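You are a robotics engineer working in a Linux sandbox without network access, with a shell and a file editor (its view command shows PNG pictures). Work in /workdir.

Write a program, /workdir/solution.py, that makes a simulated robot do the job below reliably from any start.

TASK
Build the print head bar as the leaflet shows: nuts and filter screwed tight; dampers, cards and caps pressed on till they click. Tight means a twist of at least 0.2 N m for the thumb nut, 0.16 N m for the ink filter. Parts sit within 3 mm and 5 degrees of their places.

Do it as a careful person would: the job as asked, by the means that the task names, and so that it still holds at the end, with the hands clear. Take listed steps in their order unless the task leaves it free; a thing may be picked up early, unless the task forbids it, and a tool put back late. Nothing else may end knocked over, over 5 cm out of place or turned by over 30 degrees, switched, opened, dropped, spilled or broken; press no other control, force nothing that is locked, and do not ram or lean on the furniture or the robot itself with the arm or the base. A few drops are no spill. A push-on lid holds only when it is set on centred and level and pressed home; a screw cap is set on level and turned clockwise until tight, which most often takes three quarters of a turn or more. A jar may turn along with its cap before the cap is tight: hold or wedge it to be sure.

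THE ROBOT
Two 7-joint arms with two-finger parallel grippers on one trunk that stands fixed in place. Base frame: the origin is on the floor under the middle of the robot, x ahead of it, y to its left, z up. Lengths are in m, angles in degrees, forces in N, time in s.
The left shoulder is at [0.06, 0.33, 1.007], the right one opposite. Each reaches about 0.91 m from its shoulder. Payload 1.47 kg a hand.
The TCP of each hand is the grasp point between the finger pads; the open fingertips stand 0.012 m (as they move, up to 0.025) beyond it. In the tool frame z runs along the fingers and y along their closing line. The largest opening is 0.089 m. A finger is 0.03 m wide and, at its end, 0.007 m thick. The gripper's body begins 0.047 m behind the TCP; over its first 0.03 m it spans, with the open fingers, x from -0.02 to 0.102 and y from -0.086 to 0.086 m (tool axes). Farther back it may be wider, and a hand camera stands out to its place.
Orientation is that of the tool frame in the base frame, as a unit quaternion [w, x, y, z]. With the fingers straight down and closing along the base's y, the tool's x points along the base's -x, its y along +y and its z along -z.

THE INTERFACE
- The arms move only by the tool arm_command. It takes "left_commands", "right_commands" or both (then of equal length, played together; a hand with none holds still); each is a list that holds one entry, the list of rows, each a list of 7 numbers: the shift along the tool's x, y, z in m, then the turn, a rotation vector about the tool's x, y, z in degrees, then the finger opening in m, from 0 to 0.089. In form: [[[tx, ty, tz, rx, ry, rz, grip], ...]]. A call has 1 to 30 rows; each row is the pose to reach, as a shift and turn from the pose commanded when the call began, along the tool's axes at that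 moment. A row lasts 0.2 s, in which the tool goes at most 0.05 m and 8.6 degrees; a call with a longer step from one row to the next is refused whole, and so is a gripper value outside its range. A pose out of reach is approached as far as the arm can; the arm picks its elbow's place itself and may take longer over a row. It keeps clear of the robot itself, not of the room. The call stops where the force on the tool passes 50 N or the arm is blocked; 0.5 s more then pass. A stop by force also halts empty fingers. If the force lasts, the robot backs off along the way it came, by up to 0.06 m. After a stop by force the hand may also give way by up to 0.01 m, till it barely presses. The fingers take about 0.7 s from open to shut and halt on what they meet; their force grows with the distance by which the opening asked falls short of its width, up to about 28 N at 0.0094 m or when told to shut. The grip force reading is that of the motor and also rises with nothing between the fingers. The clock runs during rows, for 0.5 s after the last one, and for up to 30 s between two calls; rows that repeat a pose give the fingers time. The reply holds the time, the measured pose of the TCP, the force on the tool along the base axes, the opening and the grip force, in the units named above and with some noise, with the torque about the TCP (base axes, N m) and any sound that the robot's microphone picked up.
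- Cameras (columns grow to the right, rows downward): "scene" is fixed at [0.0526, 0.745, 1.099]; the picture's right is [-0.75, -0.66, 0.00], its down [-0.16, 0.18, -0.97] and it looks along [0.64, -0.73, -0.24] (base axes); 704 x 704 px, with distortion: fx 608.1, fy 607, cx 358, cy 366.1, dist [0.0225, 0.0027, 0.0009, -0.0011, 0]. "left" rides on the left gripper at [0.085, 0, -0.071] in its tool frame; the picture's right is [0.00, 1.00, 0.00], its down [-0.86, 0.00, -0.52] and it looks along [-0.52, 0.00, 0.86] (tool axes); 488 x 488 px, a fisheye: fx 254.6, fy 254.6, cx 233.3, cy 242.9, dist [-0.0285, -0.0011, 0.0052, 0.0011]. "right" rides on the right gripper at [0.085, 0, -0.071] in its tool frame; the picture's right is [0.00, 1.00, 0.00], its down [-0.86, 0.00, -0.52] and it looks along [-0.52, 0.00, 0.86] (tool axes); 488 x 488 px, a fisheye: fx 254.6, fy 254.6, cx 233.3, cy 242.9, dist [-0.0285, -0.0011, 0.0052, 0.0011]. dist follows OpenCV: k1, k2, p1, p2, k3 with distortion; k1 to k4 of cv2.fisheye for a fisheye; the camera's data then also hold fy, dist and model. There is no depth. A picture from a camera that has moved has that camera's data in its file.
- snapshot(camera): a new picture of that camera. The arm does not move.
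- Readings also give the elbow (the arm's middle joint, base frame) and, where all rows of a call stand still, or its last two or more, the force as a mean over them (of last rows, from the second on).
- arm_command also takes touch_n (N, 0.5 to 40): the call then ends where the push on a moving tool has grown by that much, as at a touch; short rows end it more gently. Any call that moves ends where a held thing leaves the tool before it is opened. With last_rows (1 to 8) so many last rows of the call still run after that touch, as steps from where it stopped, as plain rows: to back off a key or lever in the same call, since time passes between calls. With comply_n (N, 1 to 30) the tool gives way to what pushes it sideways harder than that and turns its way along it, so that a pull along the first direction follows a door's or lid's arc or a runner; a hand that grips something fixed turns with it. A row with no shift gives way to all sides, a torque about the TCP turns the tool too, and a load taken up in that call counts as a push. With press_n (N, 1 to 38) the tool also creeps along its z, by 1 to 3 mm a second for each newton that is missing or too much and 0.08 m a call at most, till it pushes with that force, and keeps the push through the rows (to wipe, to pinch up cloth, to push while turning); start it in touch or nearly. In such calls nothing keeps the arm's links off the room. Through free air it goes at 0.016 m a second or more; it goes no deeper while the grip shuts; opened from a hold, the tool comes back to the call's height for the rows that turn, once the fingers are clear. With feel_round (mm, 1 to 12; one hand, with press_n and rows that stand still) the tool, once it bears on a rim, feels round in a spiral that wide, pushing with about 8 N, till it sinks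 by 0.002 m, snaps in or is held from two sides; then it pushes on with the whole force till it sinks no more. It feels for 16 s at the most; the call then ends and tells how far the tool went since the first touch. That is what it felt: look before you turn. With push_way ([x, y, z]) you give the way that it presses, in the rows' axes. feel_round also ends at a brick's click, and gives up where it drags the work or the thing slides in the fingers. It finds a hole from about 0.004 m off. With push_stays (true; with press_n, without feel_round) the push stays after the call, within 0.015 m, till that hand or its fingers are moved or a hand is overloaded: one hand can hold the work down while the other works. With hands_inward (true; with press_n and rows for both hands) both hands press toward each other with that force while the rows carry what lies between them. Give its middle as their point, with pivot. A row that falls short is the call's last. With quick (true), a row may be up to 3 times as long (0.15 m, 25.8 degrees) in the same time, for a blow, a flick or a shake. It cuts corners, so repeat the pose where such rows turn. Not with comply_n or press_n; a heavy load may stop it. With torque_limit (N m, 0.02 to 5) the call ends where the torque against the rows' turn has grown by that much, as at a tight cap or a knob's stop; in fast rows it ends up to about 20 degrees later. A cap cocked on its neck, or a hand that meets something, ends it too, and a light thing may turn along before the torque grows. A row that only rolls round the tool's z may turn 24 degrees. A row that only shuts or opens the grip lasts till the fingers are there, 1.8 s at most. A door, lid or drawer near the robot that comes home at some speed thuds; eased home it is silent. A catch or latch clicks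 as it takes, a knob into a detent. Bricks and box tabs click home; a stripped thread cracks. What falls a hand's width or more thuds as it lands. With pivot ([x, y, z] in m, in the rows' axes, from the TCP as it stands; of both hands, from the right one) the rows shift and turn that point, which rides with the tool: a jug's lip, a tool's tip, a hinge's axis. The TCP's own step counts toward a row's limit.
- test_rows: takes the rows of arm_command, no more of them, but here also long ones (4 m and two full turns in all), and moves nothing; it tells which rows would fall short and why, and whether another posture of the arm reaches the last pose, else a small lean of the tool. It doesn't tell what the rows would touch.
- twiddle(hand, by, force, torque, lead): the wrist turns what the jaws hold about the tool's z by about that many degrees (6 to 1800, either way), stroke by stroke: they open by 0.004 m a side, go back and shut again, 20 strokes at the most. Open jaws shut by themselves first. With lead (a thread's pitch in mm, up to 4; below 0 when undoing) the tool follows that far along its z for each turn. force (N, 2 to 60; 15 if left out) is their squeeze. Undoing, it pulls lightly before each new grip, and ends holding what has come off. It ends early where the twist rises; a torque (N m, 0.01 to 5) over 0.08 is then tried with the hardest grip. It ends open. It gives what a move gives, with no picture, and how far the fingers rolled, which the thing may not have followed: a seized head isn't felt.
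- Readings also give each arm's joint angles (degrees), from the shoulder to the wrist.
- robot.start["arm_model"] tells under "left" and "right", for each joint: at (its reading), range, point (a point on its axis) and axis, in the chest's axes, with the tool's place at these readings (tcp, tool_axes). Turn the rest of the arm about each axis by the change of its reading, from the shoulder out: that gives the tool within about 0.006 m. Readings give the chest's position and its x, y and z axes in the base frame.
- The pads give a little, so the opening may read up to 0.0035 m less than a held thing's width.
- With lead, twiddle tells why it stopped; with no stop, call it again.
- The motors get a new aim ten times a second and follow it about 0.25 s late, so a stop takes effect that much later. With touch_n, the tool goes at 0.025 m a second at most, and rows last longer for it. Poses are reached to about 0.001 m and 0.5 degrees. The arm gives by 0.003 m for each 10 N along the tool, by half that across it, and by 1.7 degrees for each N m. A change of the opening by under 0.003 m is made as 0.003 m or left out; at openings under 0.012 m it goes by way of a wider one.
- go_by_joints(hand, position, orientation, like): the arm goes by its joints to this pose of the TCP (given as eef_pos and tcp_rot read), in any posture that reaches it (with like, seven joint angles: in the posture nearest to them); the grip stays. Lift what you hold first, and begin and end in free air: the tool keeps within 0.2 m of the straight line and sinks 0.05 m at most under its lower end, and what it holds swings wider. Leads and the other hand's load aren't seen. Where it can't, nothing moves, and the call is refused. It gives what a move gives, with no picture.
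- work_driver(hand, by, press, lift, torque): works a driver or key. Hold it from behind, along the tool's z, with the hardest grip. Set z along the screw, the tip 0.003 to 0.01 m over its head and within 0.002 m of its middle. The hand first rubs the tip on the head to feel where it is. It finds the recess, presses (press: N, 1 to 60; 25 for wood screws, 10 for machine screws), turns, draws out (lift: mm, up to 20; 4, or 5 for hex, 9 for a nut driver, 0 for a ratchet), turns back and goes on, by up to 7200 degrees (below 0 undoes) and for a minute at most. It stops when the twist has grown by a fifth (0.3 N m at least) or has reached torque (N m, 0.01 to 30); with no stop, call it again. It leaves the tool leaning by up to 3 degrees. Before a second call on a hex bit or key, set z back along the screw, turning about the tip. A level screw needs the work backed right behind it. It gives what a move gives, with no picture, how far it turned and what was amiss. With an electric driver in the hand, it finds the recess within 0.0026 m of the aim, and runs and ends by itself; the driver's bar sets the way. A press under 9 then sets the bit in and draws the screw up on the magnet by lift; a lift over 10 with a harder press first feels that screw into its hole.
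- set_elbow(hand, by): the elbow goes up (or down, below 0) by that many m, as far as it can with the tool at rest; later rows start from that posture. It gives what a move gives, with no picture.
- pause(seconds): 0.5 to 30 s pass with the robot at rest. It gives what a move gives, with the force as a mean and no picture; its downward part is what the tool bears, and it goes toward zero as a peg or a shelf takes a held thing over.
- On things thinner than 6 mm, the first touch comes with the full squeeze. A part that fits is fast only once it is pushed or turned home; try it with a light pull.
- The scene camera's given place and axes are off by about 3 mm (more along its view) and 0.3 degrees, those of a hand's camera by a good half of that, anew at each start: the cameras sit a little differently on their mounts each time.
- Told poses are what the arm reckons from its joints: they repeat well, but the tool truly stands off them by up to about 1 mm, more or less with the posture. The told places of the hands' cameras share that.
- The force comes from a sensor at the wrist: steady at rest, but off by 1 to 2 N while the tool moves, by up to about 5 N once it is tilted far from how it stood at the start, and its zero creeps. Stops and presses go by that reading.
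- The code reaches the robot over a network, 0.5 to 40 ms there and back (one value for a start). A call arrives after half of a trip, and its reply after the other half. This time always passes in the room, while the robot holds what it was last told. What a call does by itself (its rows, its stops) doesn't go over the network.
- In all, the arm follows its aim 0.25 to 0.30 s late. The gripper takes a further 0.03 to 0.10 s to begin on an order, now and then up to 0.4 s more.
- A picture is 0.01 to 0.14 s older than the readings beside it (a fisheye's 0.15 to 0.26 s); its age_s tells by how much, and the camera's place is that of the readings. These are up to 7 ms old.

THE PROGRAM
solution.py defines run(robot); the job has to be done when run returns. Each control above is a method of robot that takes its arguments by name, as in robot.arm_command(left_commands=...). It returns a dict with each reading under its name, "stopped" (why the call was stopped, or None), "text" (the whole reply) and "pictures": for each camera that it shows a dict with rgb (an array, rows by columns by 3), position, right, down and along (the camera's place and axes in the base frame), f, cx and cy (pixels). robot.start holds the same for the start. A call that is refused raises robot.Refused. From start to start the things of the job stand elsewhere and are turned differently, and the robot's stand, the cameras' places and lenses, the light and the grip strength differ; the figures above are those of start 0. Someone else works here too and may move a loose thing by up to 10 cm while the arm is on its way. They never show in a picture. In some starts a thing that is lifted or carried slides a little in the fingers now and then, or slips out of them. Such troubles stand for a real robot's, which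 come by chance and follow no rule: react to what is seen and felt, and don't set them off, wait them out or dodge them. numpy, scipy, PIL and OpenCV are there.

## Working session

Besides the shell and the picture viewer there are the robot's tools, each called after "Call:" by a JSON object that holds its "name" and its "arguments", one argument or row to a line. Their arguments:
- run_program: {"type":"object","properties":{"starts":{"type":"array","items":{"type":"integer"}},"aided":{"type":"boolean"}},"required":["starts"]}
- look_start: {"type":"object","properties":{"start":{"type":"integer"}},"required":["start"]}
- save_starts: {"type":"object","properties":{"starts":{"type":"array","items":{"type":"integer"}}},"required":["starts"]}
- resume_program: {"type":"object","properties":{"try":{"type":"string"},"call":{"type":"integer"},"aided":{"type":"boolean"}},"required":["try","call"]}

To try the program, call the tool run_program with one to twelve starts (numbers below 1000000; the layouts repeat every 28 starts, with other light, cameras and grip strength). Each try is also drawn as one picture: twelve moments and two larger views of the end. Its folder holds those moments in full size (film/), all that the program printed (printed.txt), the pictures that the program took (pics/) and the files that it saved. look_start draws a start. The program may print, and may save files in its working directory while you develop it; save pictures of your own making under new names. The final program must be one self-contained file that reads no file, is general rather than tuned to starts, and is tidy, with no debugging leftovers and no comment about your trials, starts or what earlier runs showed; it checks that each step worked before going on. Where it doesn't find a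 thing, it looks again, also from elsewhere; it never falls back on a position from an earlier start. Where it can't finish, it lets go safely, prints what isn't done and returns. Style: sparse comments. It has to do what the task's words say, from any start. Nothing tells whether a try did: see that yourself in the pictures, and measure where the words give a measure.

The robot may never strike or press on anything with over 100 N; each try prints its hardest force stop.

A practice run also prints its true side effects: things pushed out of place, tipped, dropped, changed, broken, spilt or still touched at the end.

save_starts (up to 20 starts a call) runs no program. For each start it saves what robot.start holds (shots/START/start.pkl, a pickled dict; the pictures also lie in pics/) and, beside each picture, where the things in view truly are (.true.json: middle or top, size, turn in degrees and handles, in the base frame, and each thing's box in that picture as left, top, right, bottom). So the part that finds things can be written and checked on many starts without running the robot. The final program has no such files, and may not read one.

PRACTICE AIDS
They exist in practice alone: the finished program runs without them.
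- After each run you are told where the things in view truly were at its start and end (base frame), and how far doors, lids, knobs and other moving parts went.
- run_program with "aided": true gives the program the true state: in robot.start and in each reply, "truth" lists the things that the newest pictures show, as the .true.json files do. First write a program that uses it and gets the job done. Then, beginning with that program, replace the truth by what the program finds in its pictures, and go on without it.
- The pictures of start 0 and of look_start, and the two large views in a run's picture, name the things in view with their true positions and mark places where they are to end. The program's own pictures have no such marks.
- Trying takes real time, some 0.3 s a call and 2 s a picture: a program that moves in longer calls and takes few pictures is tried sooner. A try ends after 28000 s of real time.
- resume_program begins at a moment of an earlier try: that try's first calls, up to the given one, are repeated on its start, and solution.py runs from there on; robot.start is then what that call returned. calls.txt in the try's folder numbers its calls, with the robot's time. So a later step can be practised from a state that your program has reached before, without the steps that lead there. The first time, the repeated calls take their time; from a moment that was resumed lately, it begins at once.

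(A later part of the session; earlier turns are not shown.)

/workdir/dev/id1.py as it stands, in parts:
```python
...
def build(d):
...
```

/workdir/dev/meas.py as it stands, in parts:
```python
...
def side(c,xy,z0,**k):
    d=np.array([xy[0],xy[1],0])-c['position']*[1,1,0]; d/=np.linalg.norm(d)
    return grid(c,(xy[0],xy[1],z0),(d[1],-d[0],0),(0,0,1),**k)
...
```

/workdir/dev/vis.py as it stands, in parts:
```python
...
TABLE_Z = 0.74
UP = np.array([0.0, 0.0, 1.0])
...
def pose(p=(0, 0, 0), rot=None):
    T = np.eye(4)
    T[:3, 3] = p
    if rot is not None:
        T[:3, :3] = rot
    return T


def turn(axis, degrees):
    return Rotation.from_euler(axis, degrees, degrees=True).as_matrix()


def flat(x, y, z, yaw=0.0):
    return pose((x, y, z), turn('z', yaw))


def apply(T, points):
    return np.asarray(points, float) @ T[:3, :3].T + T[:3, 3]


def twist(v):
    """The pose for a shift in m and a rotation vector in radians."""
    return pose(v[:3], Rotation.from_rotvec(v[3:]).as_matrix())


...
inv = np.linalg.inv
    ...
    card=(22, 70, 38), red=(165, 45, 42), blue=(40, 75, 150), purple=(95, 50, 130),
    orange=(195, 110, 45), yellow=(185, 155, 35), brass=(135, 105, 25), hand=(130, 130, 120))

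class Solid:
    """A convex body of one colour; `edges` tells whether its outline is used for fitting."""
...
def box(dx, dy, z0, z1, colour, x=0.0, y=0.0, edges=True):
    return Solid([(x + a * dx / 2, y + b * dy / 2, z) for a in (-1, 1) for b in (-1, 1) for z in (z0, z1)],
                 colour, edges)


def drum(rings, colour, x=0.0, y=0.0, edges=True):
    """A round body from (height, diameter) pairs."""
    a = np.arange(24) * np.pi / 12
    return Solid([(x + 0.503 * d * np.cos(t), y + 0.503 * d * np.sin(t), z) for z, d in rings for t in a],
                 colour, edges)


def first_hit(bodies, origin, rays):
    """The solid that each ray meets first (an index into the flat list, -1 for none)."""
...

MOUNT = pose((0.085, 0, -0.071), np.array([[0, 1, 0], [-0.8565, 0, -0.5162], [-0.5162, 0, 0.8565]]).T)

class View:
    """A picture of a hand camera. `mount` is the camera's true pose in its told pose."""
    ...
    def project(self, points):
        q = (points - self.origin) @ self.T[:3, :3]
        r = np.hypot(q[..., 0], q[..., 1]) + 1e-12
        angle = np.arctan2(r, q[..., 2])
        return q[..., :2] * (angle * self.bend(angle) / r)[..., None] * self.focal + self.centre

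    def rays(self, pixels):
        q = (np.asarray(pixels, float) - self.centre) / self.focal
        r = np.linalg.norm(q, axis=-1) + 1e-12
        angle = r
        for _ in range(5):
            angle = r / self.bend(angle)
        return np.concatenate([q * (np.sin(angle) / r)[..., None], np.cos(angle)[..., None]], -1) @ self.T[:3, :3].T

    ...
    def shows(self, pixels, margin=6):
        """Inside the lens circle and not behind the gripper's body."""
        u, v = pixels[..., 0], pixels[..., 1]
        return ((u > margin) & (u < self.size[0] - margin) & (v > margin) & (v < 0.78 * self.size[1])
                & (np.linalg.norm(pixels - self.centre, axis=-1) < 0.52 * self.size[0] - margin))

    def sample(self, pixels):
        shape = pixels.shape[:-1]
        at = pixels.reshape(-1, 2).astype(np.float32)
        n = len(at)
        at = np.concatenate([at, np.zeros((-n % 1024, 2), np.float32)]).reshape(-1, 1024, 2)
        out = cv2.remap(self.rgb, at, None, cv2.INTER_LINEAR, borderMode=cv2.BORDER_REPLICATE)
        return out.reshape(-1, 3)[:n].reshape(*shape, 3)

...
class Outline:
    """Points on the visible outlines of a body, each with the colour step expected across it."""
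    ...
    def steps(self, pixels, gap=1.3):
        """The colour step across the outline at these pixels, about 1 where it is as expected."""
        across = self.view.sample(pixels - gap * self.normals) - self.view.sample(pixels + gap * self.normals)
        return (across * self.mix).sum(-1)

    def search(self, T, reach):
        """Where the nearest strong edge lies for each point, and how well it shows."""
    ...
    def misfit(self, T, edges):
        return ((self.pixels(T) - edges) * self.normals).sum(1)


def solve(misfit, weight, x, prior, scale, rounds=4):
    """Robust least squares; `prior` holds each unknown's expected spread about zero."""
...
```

View /workdir/v/m.png

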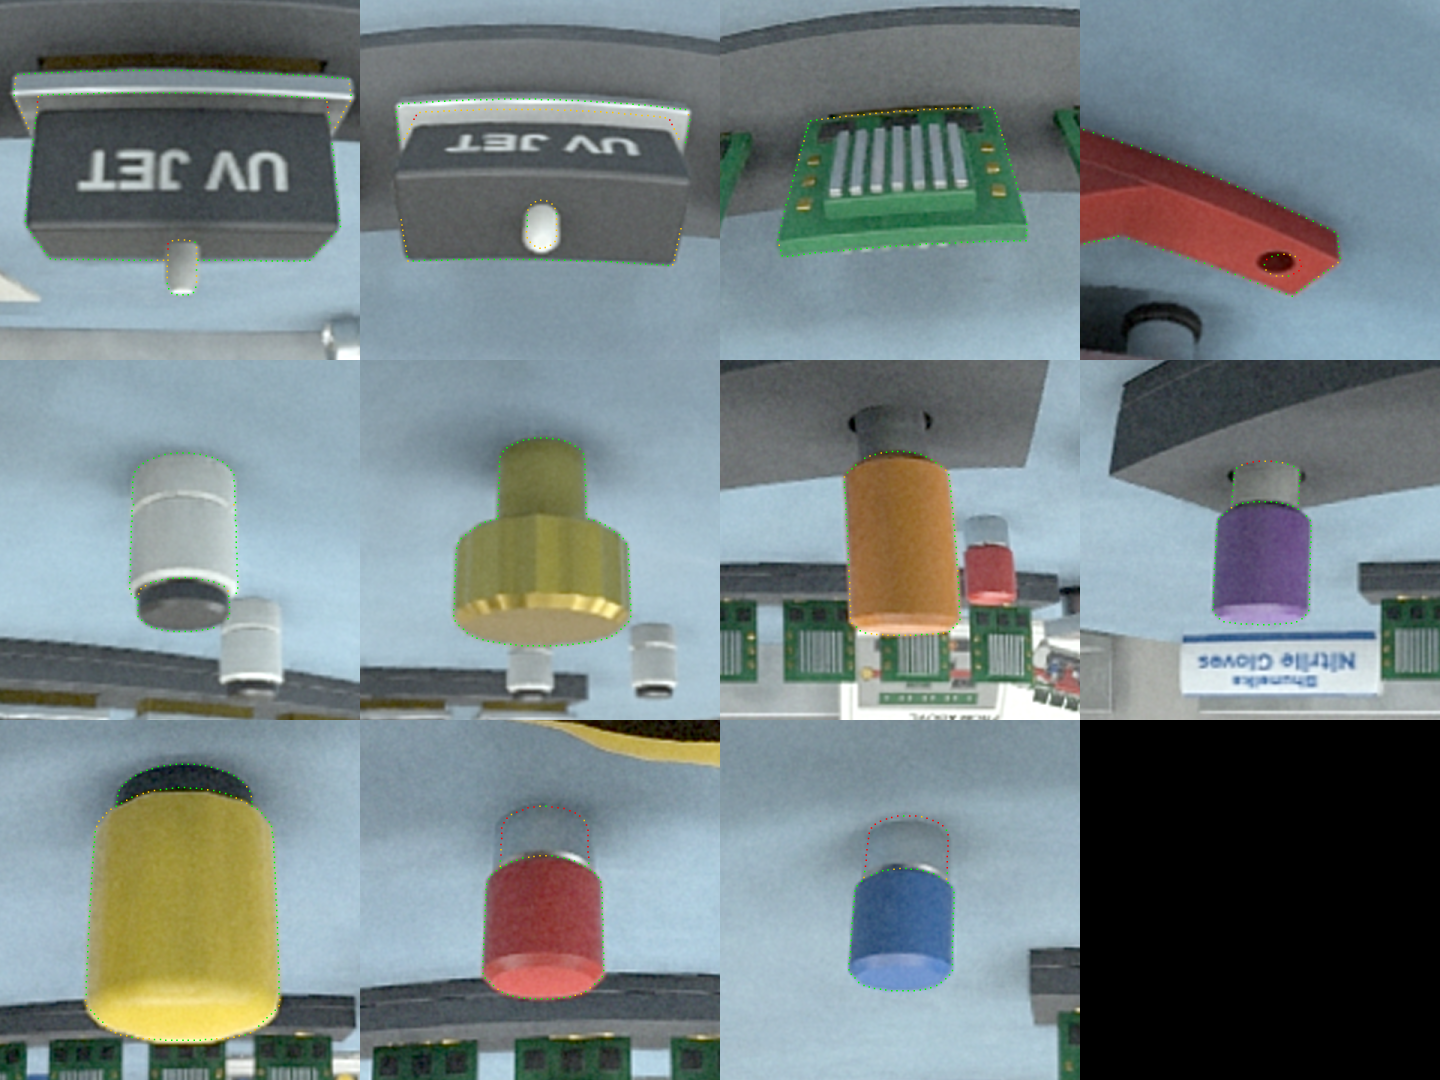

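```bash
cd /workdir/dev
python3 - <<'EOF'
s=open('vis.py').read()
s=s.replace("MOUNT = pose((0.085, 0, -0.071), np.array([[0, 1, 0], [-0.8565, 0, -0.5162], [-0.5162, 0, 0.8565]]).T)","MOUNT = pose((0.085, 0, -0.071), np.array([[0, 1, 0], [-0.8565, 0, -0.5162], [-0.5162, 0, 0.8565]]).T)")
s+='''

def fit(view, solids, T, others, spread, pivot=(0, 0, 0), reaches=(5, 3, 2)):
    """Refine a body's pose. `spread`: how far it may be off along (mm) and about (degrees) its axes.
    Gives the pose and the share of its outline that shows."""
    prior = np.r_[np.array(spread[:3]) / 1000, np.radians(spread[3:])] + 1e-7
    before, after = T @ pose(pivot), inv(pose(pivot))
    x = np.zeros(6)
    for reach in reaches:
        outline = Outline(view, solids, T, others)
        if len(outline.points) < 8:
            return T, 0.0
        edges, weight = outline.search(T, reach)
        x = solve(lambda v: outline.misfit(before @ twist(v) @ after, edges), weight, x, prior, reach / 3)
        T = before @ twist(x) @ after
    return T, float(np.mean(weight * (np.abs(outline.misfit(T, edges)) < 1.0)))


def resembles(seen, colour):
    """Whether pixels have this colour, under any shading."""
    colour = np.asarray(colour, float)
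    level = (seen * colour).sum(-1) / (colour * colour).sum(-1)
    off = np.linalg.norm(seen - level[..., None] * colour, axis=-1)
    size = np.linalg.norm(colour, axis=-1)
    tint = np.linalg.norm(colour - colour.mean(-1, keepdims=True), axis=-1) / size
    return (off < 9 + (0.075 + 0.3 * tint) * level * size) & (level > 0.45) & (level < 1.5 + 60 / size + tint)


def likeness(view, solids, T, others):
    """The share of a body's area that shows in its own colours."""
    corners = view.project(apply(T, np.vstack([s.corners for s in solids])))
    axes = [np.linspace(lo, hi, 24) for lo, hi in zip(corners.min(0), corners.max(0))]
    grid = np.stack(np.meshgrid(*axes), -1).reshape(-1, 2)
    grid = grid[view.shows(grid)]
    if not len(grid):
        return 0.0
    hit = first_hit([(solids, T), *others], view.origin, view.rays(grid))
    own = np.isin(hit, [k for k, s in enumerate(solids) if s.edges])
    if own.sum() < 10:
        return 0.0
    return float(resembles(view.sample(grid[own]), np.array([s.colour for s in solids])[hit[own]]).mean())


def sweep(view, solids, rest, others, spots, yaws, under=()):
    """For each spot on the bench, the best outline score of a body resting there, and its yaw."""
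    best, best_yaw = np.full(len(spots), -1.0), np.zeros(len(spots))
    tiles = np.floor(spots[:, :2] / 0.04)
    for tile in np.unique(tiles, axis=0):
        here = np.flatnonzero((tiles == tile).all(1))
        middle = spots[here].mean(0)
        gap = np.clip(0.0017 * view.focal[0] / np.linalg.norm(middle - view.origin), 1.3, 4)
        for k, yaw in enumerate(yaws):
            if k % 4 == 0:
                T = flat(*middle, np.mean(yaws[k:k + 4])) @ rest
                outline = Outline(view, solids, T, [(under, T), *others], spacing=2 * gap)
            if len(outline.points) < 10:
                continue
            points = apply(flat(0, 0, 0, yaw) @ rest, outline.points)
            score = np.clip(outline.steps(view.project(points + spots[here, None]), gap), -0.3, 0.8).mean(1)
            better = score > best[here]
            best[here[better]], best_yaw[here[better]] = score[better], yaw
    return best, best_yaw
'''
open('vis.py','w').write(s)
EOF
cat > world.py <<'EOF'
from vis import *  #local


# ---------------------------------------------------------------- the things of the job (mm, z up from the foot)

DECK, MANIFOLD, SOCKET = 26.5, 48.7, 37.4
PORT_X, SOCKET_X, ROW_X, STUD_Y = -57.8, 52.9, 17.4, 120.0
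HEAD_SLOTS = [(ROW_X, -22), (ROW_X, 66), (-ROW_X, -66), (-ROW_X, 22)]
SOCKET_YS = (66, 22, -22, -66)
PORT_YS = dict(blue=-85, red=-45, purple=-5, orange=35, yellow=85)


def plate_solids():
    solids = [box(147.5, 269.5, DECK - 8, DECK, 'steel', edges=False), box(147.5, 269.5, DECK, DECK + 0.02, 'steel'),
              box(25.5, 189, DECK, DECK + 2, 'green', SOCKET_X), box(23.6, 209, DECK, MANIFOLD, 'dark', PORT_X)]
    solids += [box(14.9, 46.7, DECK, DECK + 0.05, 'slot', x, y) for x, y in HEAD_SLOTS]
    for y in SOCKET_YS:
        solids += [box(10.9, 36, DECK + 2, SOCKET, 'socket', SOCKET_X, y),
                   box(3.5, 26.4, SOCKET, SOCKET + 0.05, 'dark', SOCKET_X, y)]
    for colour in ('blue', 'red', 'purple', 'orange'):
        solids.append(drum([(MANIFOLD, 20.8), (MANIFOLD + 0.05, 20.8)], colour, PORT_X, PORT_YS[colour]))
    for colour, size, height, shade in (('blue', 5, 9, 'steel'), ('red', 5, 9, 'steel'), ('yellow', 9, 8, 'steel'),
                                        ('purple', 14, 0.1, 'black'), ('orange', 12, 0.1, 'black')):
        solids.append(drum([(MANIFOLD, size), (MANIFOLD + height, size)], shade, PORT_X, PORT_YS[colour], False))
    for y in (-STUD_Y, STUD_Y):
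        solids += [drum([(DECK, 14), (DECK + 3.6, 14)], 'steel', 0, y, False),
                   drum([(DECK, 5.5), (DECK + 18, 5.5)], 'steel', 0, y, False)]
    return solids


def knob(foot, foot_colour, z0, z1, size, bevel, colour, foot_shows=True):
    return [drum([(z0, size - 2.5), (z0 + 1.3, size), (z1 - bevel, size), (z1, size - 2 * bevel)], colour),
            drum([(0, foot), (z0, foot)], foot_colour, edges=foot_shows)]


class Kind:
    """A kind of part. The jaws close along its y, on `width`, with their tips `grip` above its foot.
    `key` is a point of its first solid to look for; `rack` is what it stands in, `lift` above the bench."""

    def __init__(self, name, solids, width, grip, key, yaws=(0,), rack=(), lift=0.0, play=14):
        self.name, self.solids, self.rack, self.yaws = name, solids, list(rack), list(yaws)
        self.width, self.grip, self.lift, self.play = width / 1000, grip / 1000, lift / 1000, play / 1000
        self.key = np.array(key) / 1000
        self.round = len(self.yaws) == 1
        self.height = max(s.corners[:, 2].max() for s in solids)


HALF_TURN = range(-90, 90, 5)
PLATE = Kind('base plate', plate_solids(), 0, 0, (0, 0, 0), range(-30, 30, 2))
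HEAD = Kind('print head', [drum([(37.2, 4.4), (43.7, 4.4), (44.7, 3.4)], 'white'), box(26, 52, 12.7, 16.3, 'steel'),
                           box(18.7, 44, 16.3, 37.2, 'black'), box(13, 45, 0, 12.7, 'ochre', edges=False)],
            44, 24.5, (0, 0, 43), HALF_TURN, [box(44, 110, -6, 8, 'rack', edges=False)], 6, 12)
BRIDGE = Kind('clamp bridge',
              [Solid([(a * x, b * 7.5, z) for a in (-1, 1) for b in (-1, 1) for x, z in ((90, 7), (50, 33.5))], 'red'),
               box(255, 15, 0, 7, 'red')], 15, 23, (0, 0, 33), range(-90, 90, 2), play=12)
NUT = Kind('thumb nut', knob(13.4, 'brass', 16, 29.3, 25.5, 1.6, 'brass'), 25, 17, (0, 0, 28))
DAMPER = Kind('ink damper', [drum([(20.6, 13.2), (23.9, 13.2), (24.6, 11.8)], 'black'),
                             drum([(0, 15.9), (20, 15.9), (20.6, 14.7)], 'white')], 16, 8, (0, 0, 24.5))
CARD = Kind('driver card', [box(3.4, 35.6, 8.6, 47.8, 'card'), box(12, 21.5, 22, 43.5, 'dark', edges=False),
                            box(1.6, 24, 0, 8.6, 'ochre', edges=False)],
            36, 35, (0, 0, 47), HALF_TURN, [box(36, 90, -6, 8, 'rack', edges=False)], 6, 7)
BLUE_CAP = Kind('blue cap', knob(14, 'steel', 10, 28, 17.4, 1.7, 'blue', False), 17.5, 13, (0, 0, 26))
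RED_CAP = Kind('red cap', knob(14, 'steel', 10, 28, 17.4, 1.7, 'red', False), 17.5, 13, (0, 0, 26))
HOLDER = [drum([(-6, 44), (14, 44)], 'rack', edges=False)]
SENSOR = Kind('level sensor', knob(12, 'steel', 21.2, 40, 16.4, 1.4, 'purple', False), 16.5, 24, (0, 0, 38),
              rack=HOLDER, lift=6)
HEATER = Kind('ink heater', knob(10, 'dark', 21.4, 43.8, 14.6, 1.3, 'orange', False), 15, 25, (0, 0, 42),
              rack=HOLDER, lift=6)
FILTER = Kind('ink filter', knob(23, 'black', 6, 41.3, 29.4, 3.7, 'yellow'), 29.5, 18, (0, 0, 39))


def fingertip(opening):
    """How far the fingertips stand beyond the TCP."""
    return 0.0248 - 0.056 + np.sqrt(0.056 ** 2 - (opening / 2 - 0.0085) ** 2)


def fingers(opening):
    tip, w, solids = 1000 * fingertip(opening), 500 * opening + 0.05, []
    for s in (1, -1):
        solids += [box(30, 5.8, tip - 42, tip, 'pad', 0, s * (w + 4.36)),
                   box(29.4, 1.46, tip - 41, tip, 'pad', 0, s * (w + 0.73)),
                   box(15.3, 6.55, tip - 42, tip - 10.1, 'pad', 0, s * (w + 10.53)),
                   box(28, 44, tip - 75, tip - 36, 'pad', 0, s * (w + 22), edges=False)]
    return solids


def detect(view, kind, others, near=None, within=0.0, most=6):
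    """The parts of this kind that stand upright in a picture, best first: (score, pose)."""
    x, y = np.meshgrid(np.arange(0.46, 0.88, 0.002), np.arange(-0.56, 0.56, 0.002))
    spots = np.stack([x.ravel(), y.ravel(), np.full(x.size, TABLE_Z + kind.lift)], 1)
    if near is not None:
        spots = spots[np.linalg.norm(spots[:, :2] - near[:2], axis=1) < within]
    pixels = view.project(spots + kind.key)
    keep = view.shows(pixels) & resembles(view.sample(pixels), kind.solids[0].colour)
    spots = spots[keep]
    if not len(spots):
        return []
    score, yaw = sweep(view, kind.solids, np.eye(4), others, spots, kind.yaws, kind.rack)
    found = []
    for _ in range(most):
        k = score.argmax()
        if score[k] < 0.2:
            break
        T = flat(*spots[k], yaw[k])
        around = [(kind.rack, T), *others]
        T, shown = fit(view, kind.solids, T, around, (3, 3, 0, 0, 0, 0 if kind.round else 5))
        found.append((shown, likeness(view, kind.solids, T, around), float(score[k]), T))
        score[np.linalg.norm(spots - spots[k], axis=1) < 0.02] = -1
    return found
EOF
sed -i "s/hand=(130, 130, 120))/ochre=(95, 70, 25), rack=(70, 72, 76))/" vis.py
cat > arm.py <<'EOF'
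from world import *  #local


# ---------------------------------------------------------------- the arms

SHOULDER = dict(left=np.array([0.06, 0.33, 1.007]), right=np.array([0.06, -0.33, 1.007]))
POSTURE = [20, 30, -15, 95, 5, 50, 0]
OPEN = 0.089


def attitude(heading, lean):
    """Fingers down, the camera toward `heading`, the fingertips leaning that way by `lean`."""
    return turn('z', heading) @ turn('y', -lean) @ np.diag([1.0, -1.0, -1.0])


def raised(T, height):
    return pose(UP * height) @ T


class Arm:
    def __init__(self, robot, side):
        self.robot, self.side = robot, side
        self.sign = 1 if side == 'left' else -1
        self.mount, self.skew, self.grip = np.eye(4), np.eye(4), OPEN
        self.read(robot.start)

    def read(self, reply):
        w, x, y, z = reply[self.side + '_tcp_rot']
        self.told = pose(reply[self.side + '_eef_pos'], Rotation.from_quat([x, y, z, w]).as_matrix())
        self.force = np.array(reply[self.side + '_ft_force'])
        self.opening = reply[self.side + '_opening']
        self.joints = reply[self.side + '_joint angles']
        trace(self, reply)  #dev
        return reply

    @property
    def tool(self):
        return self.told @ self.skew

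    def stretch(self, T):
        """The distance from shoulder to wrist that a tool pose needs; the arm is straight at 0.648 m."""
        w = T[:3, 3] - 0.247 * T[:3, 2] - SHOULDER[self.side]
        along = w @ T[:3, 2]
        return np.hypot(along, np.linalg.norm(w - along * T[:3, 2]) - 0.076)

    def command(self, rows, **options):
        rows = [[*map(float, row), float(self.grip)] for row in rows]
        return self.read(self.robot.arm_command(**{self.side + '_commands': [rows]}, **options))

    def rows(self, path, step):
        """Rows through the poses of `path`, in steps of at most `step` m."""
        rows, here, base = [], self.tool, inv(self.tool)
        for goal in path:
            shift = goal[:3, 3] - here[:3, 3]
            swing = Rotation.from_matrix(here[:3, :3].T @ goal[:3, :3]).as_rotvec()
            n = int(max(np.linalg.norm(shift) / step, np.degrees(np.linalg.norm(swing)) / 8)) + 1
            for k in range(1, n + 1):
                T = base @ pose(here[:3, 3] + shift * k / n, here[:3, :3] @ Rotation.from_rotvec(swing * k / n).as_matrix())
                rows.append(np.r_[T[:3, 3], Rotation.from_matrix(T[:3, :3]).as_rotvec(degrees=True)])
            here = goal
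        return rows

    def move(self, *path, step=0.04, grip=None, settle=1, **options):
        self.grip = self.grip if grip is None else grip
        rows = self.rows(path, step)
        if len(rows) + settle > 30:
            if len(path) > 1:
                self.move(*path[:-1], step=step, **options)
            else:
                self.command(rows[:len(rows) // 2][:30], **options)
            return self.move(path[-1], step=step, settle=settle, **options)
        return self.command(rows + rows[-1:] * settle, **options)

    def jaws(self, opening):
        self.grip = float(np.clip(opening, 0, OPEN))
        return self.command([np.zeros(6)])

    def swing_to(self, T):
        """Go by the joints, into the usual posture."""
        x, y, z, w = Rotation.from_matrix(T[:3, :3]).as_quat()
        self.read(self.robot.go_by_joints(hand=self.side, position=T[:3, 3].tolist(), orientation=[w, x, y, z],
                                          like=POSTURE))

    def look(self):
        view = View(self.robot.snapshot(camera=self.side)['pictures'][self.side], self.mount)
        view.hand = (fingers(self.opening), view.tool)
        self.skew = inv(self.told) @ view.tool
        keep(self, view)  #dev
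        return view
EOF
cat > devtools.py <<'EOF'
import pickle, time, os
np.set_printoptions(precision=2, suppress=True, linewidth=200)
_log = open('log.txt', 'w', buffering=1)
_views = []
class _N: calls = 0; pics = 0; clock = 0
def note(*a): print(*a, file=_log)
def _extra(r):
    keys = ('clock', 'left_', 'right_', 'chest', 'left joints', 'right joints')
    return ' | '.join(l for l in r['text'].split('\n') if not l.startswith(keys))
def trace(arm, r):
    T = arm.told @ arm.skew
    _N.clock = r.get('clock', 0)
    note(f"    [{_N.calls}] t={_N.clock} {arm.side[0]} p={(T[:3,3]*1000).round(1)} F={arm.force} M={r[arm.side+'_wrist_torque']} w={arm.opening*1000:.1f} g={r[arm.side+'_gripper_force']} j={np.round(arm.joints).astype(int)}", r['stopped'] or '', _extra(r))
def keep(arm, view):
    _views.append(dict(n=_N.pics, call=_N.calls, side=arm.side, mount=arm.mount.copy(), opening=arm.opening, told=arm.told.copy()))
    note(f'    [{_N.calls}] picture {_N.pics}')
    _N.pics += 1
    pickle.dump(_views, open('views.pkl', 'wb'))
class Counted:
    def __init__(s, robot): s._r = robot; s.start = robot.start; s.Refused = robot.Refused
    def __getattr__(s, k):
        f = getattr(s._r, k)
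        def g(**kw):
            _N.calls += 1
            return f(**kw)
        return g
EOF
cat > build.py <<'EOF'
import sys,re
mode=sys.argv[1]; main=sys.argv[2:] or ['job.py']
out=[]
for f in ['vis.py']+(['devtools.py'] if mode!='final' else [])+['world.py','arm.py']+main:
    for l in open('/workdir/dev/'+f):
        if l.rstrip().endswith('#local'): continue
        if mode=='final' and l.rstrip().endswith('#dev'): continue
        out.append(l)
s=re.sub(r'\n{4,}','\n\n\n',''.join(out))
compile(s,'solution.py','exec')
open('/workdir/solution.py','w').write(s)
EOF
cat > e3.py <<'EOF'
def run(robot):
    robot = Counted(robot)
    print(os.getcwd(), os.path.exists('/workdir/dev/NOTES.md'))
    L, R = Arm(robot, 'left'), Arm(robot, 'right')
    for A in (R, L):
        A.swing_to(pose((0.60, 0.33 * A.sign, 0.96), attitude(0, 20)))
    for A in (L, R):
        s = A.sign
        for p, h, l, w in [((0.63, 0.0, 0.90), 0, 20, 0.089), ((0.66, 0.05, 0.88), -60, 15, 0.04), ((0.66, -0.02, 0.88), 60, 10, 0.065)]:
            A.move(pose(np.array(p) * (1, s, 1), attitude(h * s, l)), grip=w, settle=2); A.look()
        A.move(pose((0.60, 0.29 * s, 0.93), attitude(0, 25)), grip=0.02, settle=2); A.look()
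        A.move(pose((0.72, 0.29 * s, 0.90), attitude(0, 25)), settle=2); A.look()
        T = A.tool
        for d in (0.0005, 0.001, 0.003, -0.003, -0.0005):
            G = pose((d, -d, 0)) @ A.tool; A.move(G); v = A.look()
            note('small', d, (inv(G) @ v.tool)[:3, 3] * 1000, Rotation.from_matrix((inv(G) @ v.tool)[:3, :3]).as_rotvec(degrees=True), A.skew[:3, 3] * 1000)
        for d in (-0.04, 0.04):
            G = pose((0, 0, d)) @ A.tool; A.move(G); v = A.look()
            note('z', d, (inv(G) @ v.tool)[:3, 3] * 1000, Rotation.from_matrix((inv(G) @ v.tool)[:3, :3]).as_rotvec(degrees=True), A.skew[:3, 3] * 1000)
        A.move(pose((0.60, 0.38 * s, 0.96), attitude(0, 20)))
EOF
python3 build.py dev e3.py
```

```text
(no output)
```

Call:
{"name": "run_program", "arguments": {
  "starts": [3]
}}

```text
start 3: the program ran to its end; ended at 53 s after 52 calls; force stops 0; side effects: none; picture: runs/012_start3/film.png
truly, at the start (base frame, m): print head middle [0.691, 0.406, 0.768], turned -89.0 degrees; print head middle [0.693, 0.34, 0.768], turned -89.0 degrees; print head middle [0.694, 0.274, 0.768], turned -89.0 degrees; print head middle [0.696, 0.208, 0.768], turned -89.0 degrees; clamp bridge middle [0.576, -0.056, 0.757], turned -93.0 degrees; ink heater middle [0.546, -0.229, 0.768], turned -95.0 degrees; level sensor middle [0.54, -0.285, 0.766], turned -95.0 degrees; ink damper middle [0.532, 0.296, 0.752], turned -71.0 degrees; ink damper middle [0.759, 0.359, 0.752], turned -108.0 degrees; ink damper middle [0.593, 0.24, 0.752], turned -83.0 degrees; ink damper middle [0.517, 0.201, 0.752], turned -89.0 degrees; thumb nut middle [0.536, 0.337, 0.755], turned -75.0 degrees; thumb nut middle [0.562, 0.138, 0.755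], turned -114.0 degrees; driver card middle [0.731, -0.267, 0.77], turned -70.0 degrees; driver card middle [0.748, -0.312, 0.77], turned -70.0 degrees; driver card middle [0.764, -0.357, 0.77], turned -70.0 degrees
truly, at the end (base frame, m): print head middle [0.691, 0.406, 0.768], turned -89.0 degrees; print head middle [0.693, 0.34, 0.768], turned -89.0 degrees; print head middle [0.694, 0.274, 0.768], turned -89.0 degrees; print head middle [0.696, 0.208, 0.768], turned -89.0 degrees; clamp bridge middle [0.576, -0.056, 0.757], turned -93.0 degrees; ink heater middle [0.546, -0.229, 0.768], turned -95.0 degrees; level sensor middle [0.54, -0.285, 0.766], turned -95.0 degrees; ink damper middle [0.532, 0.296, 0.752], turned -71.0 degrees; ink damper middle [0.759, 0.359, 0.752], turned -108.0 degrees; ink damper middle [0.593, 0.24, 0.752], turned -83.0 degrees; ink damper middle [0.517, 0.201, 0.752], turned -89.0 degrees; thumb nut middle [0.536, 0.337, 0.755], turned -75.0 degrees; thumb nut middle [0.562, 0.138, 0.755], turned -114.0 degrees; driver card middle [0.731, -0.267, 0.77], turned -70.0 degrees; driver card middle [0.748, -0.312, 0.77], turned -70.0 degrees; driver card middle [0.764, -0.357, 0.77], turned -70.0 degrees
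/workdir/runs/012_start3 True
```

```bash
cd /workdir; cat runs/012*/log.txt | grep -v picture | cut -c1-200 | sed 's/M=.*w=/w=/' | head -44
```

```text
    [0] t=0.0 l p=[ 410.   215.5 1071.2] F=[0. 0. 0.] w=88.7 g=0.0 j=[  37  -22  -15  121   -6   81 -156]  
    [0] t=0.0 r p=[ 433.  -163.4 1067.7] F=[0. 0. 0.] w=88.7 g=0.0 j=[  85  -24  -50  114  -18   82 -140]  
    [1] t=3.5 r p=[ 600.3 -330.1  959.9] F=[-0.2 -0.1  0.5] w=88.7 g=0.1 j=[ 14   1 -14 124   1  35   0]  
    [2] t=7.3 l p=[599.8 329.7 960. ] F=[ 0.  -0.1 -0.1] w=88.7 g=0.1 j=[ 13   1 -13 124   1  35   0]  
    [3] t=10.0 l p=[630.2   0.6 899.2] F=[-0.2 -0.1 -0.3] w=88.7 g=0.0 j=[ 35  29  -3  95 -14  40  42]  
    [5] t=12.6 l p=[658.9  49.8 880.2] F=[-0.1  0.2  0. ] w=40.0 g=0.0 j=[  7  35  20  89  -3  46 -36]  
    [7] t=16.7 l p=[659.3 -18.5 879.6] F=[-0.3 -0.1  0. ] w=65.3 g=0.1 j=[ 39  54 -12  52   0  75  92]  
    [9] t=19.3 l p=[599.7 289.3 931.9] F=[-0.1 -0.1 -0.2] w=19.5 g=0.1 j=[ 18   2 -14 130  -4  23   8]  
    [11] t=21.1 l p=[720.1 289.9 899.5] F=[-0.2 -0.1 -0.1] w=19.5 g=0.1 j=[ 13  26 -10 104   6  26   0]  
    [13] t=22.0 l p=[720.2 289.1 899.9] F=[-0.3  0.  -0.1] w=19.5 g=0.1 j=[ 13  26 -10 104   6  26   0]  
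small 0.0005 [0.17 0.28 0.13] [0.01 0.06 0.01] [0.39 0.71 0.39]
    [15] t=23.0 l p=[720.8 288.  899.6] F=[-0.3 -0.1 -0.2] w=19.5 g=0.0 j=[ 13  26 -10 103   6  26   0]  
small 0.001 [-0.34 -0.4   0.16] [ 0.   -0.02 -0.01] [0.63 0.31 0.71]
    [17] t=23.9 l p=[724.4 285.2 899.4] F=[-0.4  0.  -0.1] w=19.5 g=0.0 j=[ 14  27 -10 102   6  26   1]  
small 0.003 [-0.19  0.23  0.12] [ 0.01 -0.02 -0.02] [0.26 0.34 0.75]
    [19] t=24.9 l p=[721.5 288.3 899.7] F=[-0.3  0.  -0.2] w=19.5 g=0.1 j=[ 13  26 -10 103   6  26   0]  
small -0.003 [ 0.59  0.01 -0.27] [-0.01  0.01  0.  ] [0.18 0.45 0.72]
    [21] t=25.9 l p=[721.  289.1 899.6] F=[-0.2  0.  -0.3] w=19.5 g=0.1 j=[ 13  26 -10 103   6  26   0]  
small -0.0005 [ 0.1  -0.41  0.05] [-0.01  0.    0.01] [0.32 0.54 0.67]
    [23] t=27.0 l p=[720.7 288.1 860. ] F=[-0.2  0.  -0.3] w=19.5 g=0.1 j=[ 12  30  -9 105   7  21   0]  
z -0.04 [-0.17  0.82 -0.43] [-0.01 -0.02  0.  ] [0.39 0.36 0.68]
    [25] t=28.2 l p=[721.2 288.5 899.8] F=[ 0.  -0.1 -0.2] w=19.5 g=0.0 j=[ 13  26 -10 103   6  26   0]  
z 0.04 [ 0.14 -0.29  0.32] [0.05 0.03 0.02] [0.15 0.37 0.61]
    [27] t=30.1 l p=[598.9 379.7 959.8] F=[-0.3 -0.1 -0.1] w=19.5 g=0.1 j=[  7   2 -13 123   4  35  -9]  
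    [28] t=32.9 r p=[628.4   0.3 899.5] F=[-0.1 -0.2  0.1] w=88.7 g=0.2 j=[ 36  29  -4  95 -14  40  42]  
    [30] t=35.4 r p=[659.3 -50.3 879.9] F=[-0.3 -0.2 -0.3] w=39.5 g=0.1 j=[  8  35  19  90  -2  45 -36]  
    [32] t=39.4 r p=[659.4  19.8 879.3] F=[0.  0.  0.2] w=64.8 g=0.1 j=[ 39  55 -12  50   0  76  92]  
    [34] t=42.1 r p=[ 600.  -290.1  930.6] F=[-0.1  0.   0.4] w=20.5 g=0.1 j=[ 19   2 -15 130  -4  22   8]  
    [36] t=43.9 r p=[ 719.9 -290.   899.5] F=[-0.5 -0.1  0.3] w=20.5 g=0.0 j=[ 14  26 -11 104   6  26   0]  
    [38] t=44.9 r p=[ 721.2 -290.   899.3] F=[-0.2  0.1  0.3] w=20.5 g=0.0 j=[ 14  26 -11 104   6  26   0]  
small 0.0005 [ 0.71 -0.4   0.45] [-0.    0.02  0.01] [ 0.26 -0.41  0.75]
    [40] t=45.8 r p=[ 722.  -291.1  899.5] F=[-0.1  0.   0.3] w=20.5 g=0.0 j=[ 14  26 -11 103   6  26   0]  
small 0.001 [-0.31 -0.08 -0.04] [-0.01  0.   -0.01] [ 0.18 -0.49  0.93]
    [42] t=46.8 r p=[ 725.5 -294.3  899.4] F=[-0.2  0.1  0.1] w=20.5 g=0.1 j=[ 13  27 -11 102   7  26  -1]  
small 0.003 [0.28 0.54 0.13] [-0.01  0.01 -0.02] [-0.04 -0.25  0.94]
    [44] t=47.7 r p=[ 722.2 -291.3  899.3] F=[-0.2  0.   0.5] w=20.5 g=0.1 j=[ 14  26 -11 103   6  26   0]  
small -0.003 [ 0.06 -0.25 -0.29] [0.01 0.02 0.02] [ 0.11 -0.31  0.69]
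    [46] t=48.7 r p=[ 721.7 -290.6  899.4] F=[-0.1  0.   0.4] w=20.5 g=0.1 j=[ 14  26 -11 103   6  26   0]  
small -0.0005 [-0.02 -0.31 -0.02] [ 0.01 -0.02  0.  ] [ 0.18 -0.41  0.49]
    [48] t=49.9 r p=[ 720.9 -291.3  859.5] F=[-0.6  0.   0.5] w=20.5 g=0.0 j=[ 14  30 -11 105   9  21  -2]  
z -0.04 [-0.59  0.97  0.03] [-0.01 -0.01 -0.04] [ 0.36 -0.24  0.77]
    [50] t=51.0 r p=[ 721.5 -291.6  899.5] F=[-0.3 -0.2  0.2] w=20.5 g=0.0 j=[ 15  26 -12 104   8  26  -1]  
z 0.04 [ 0.29  0.12 -0.05] [0.01 0.03 0.05] [ 0.24 -0.23  0.64]
    [52] t=52.8 r p=[ 600.1 -380.2  960.3] F=[-0.3  0.1  0.3] w=20.5 g=0.0 j=[ 10   2 -16 123   4  35  -9]  
```

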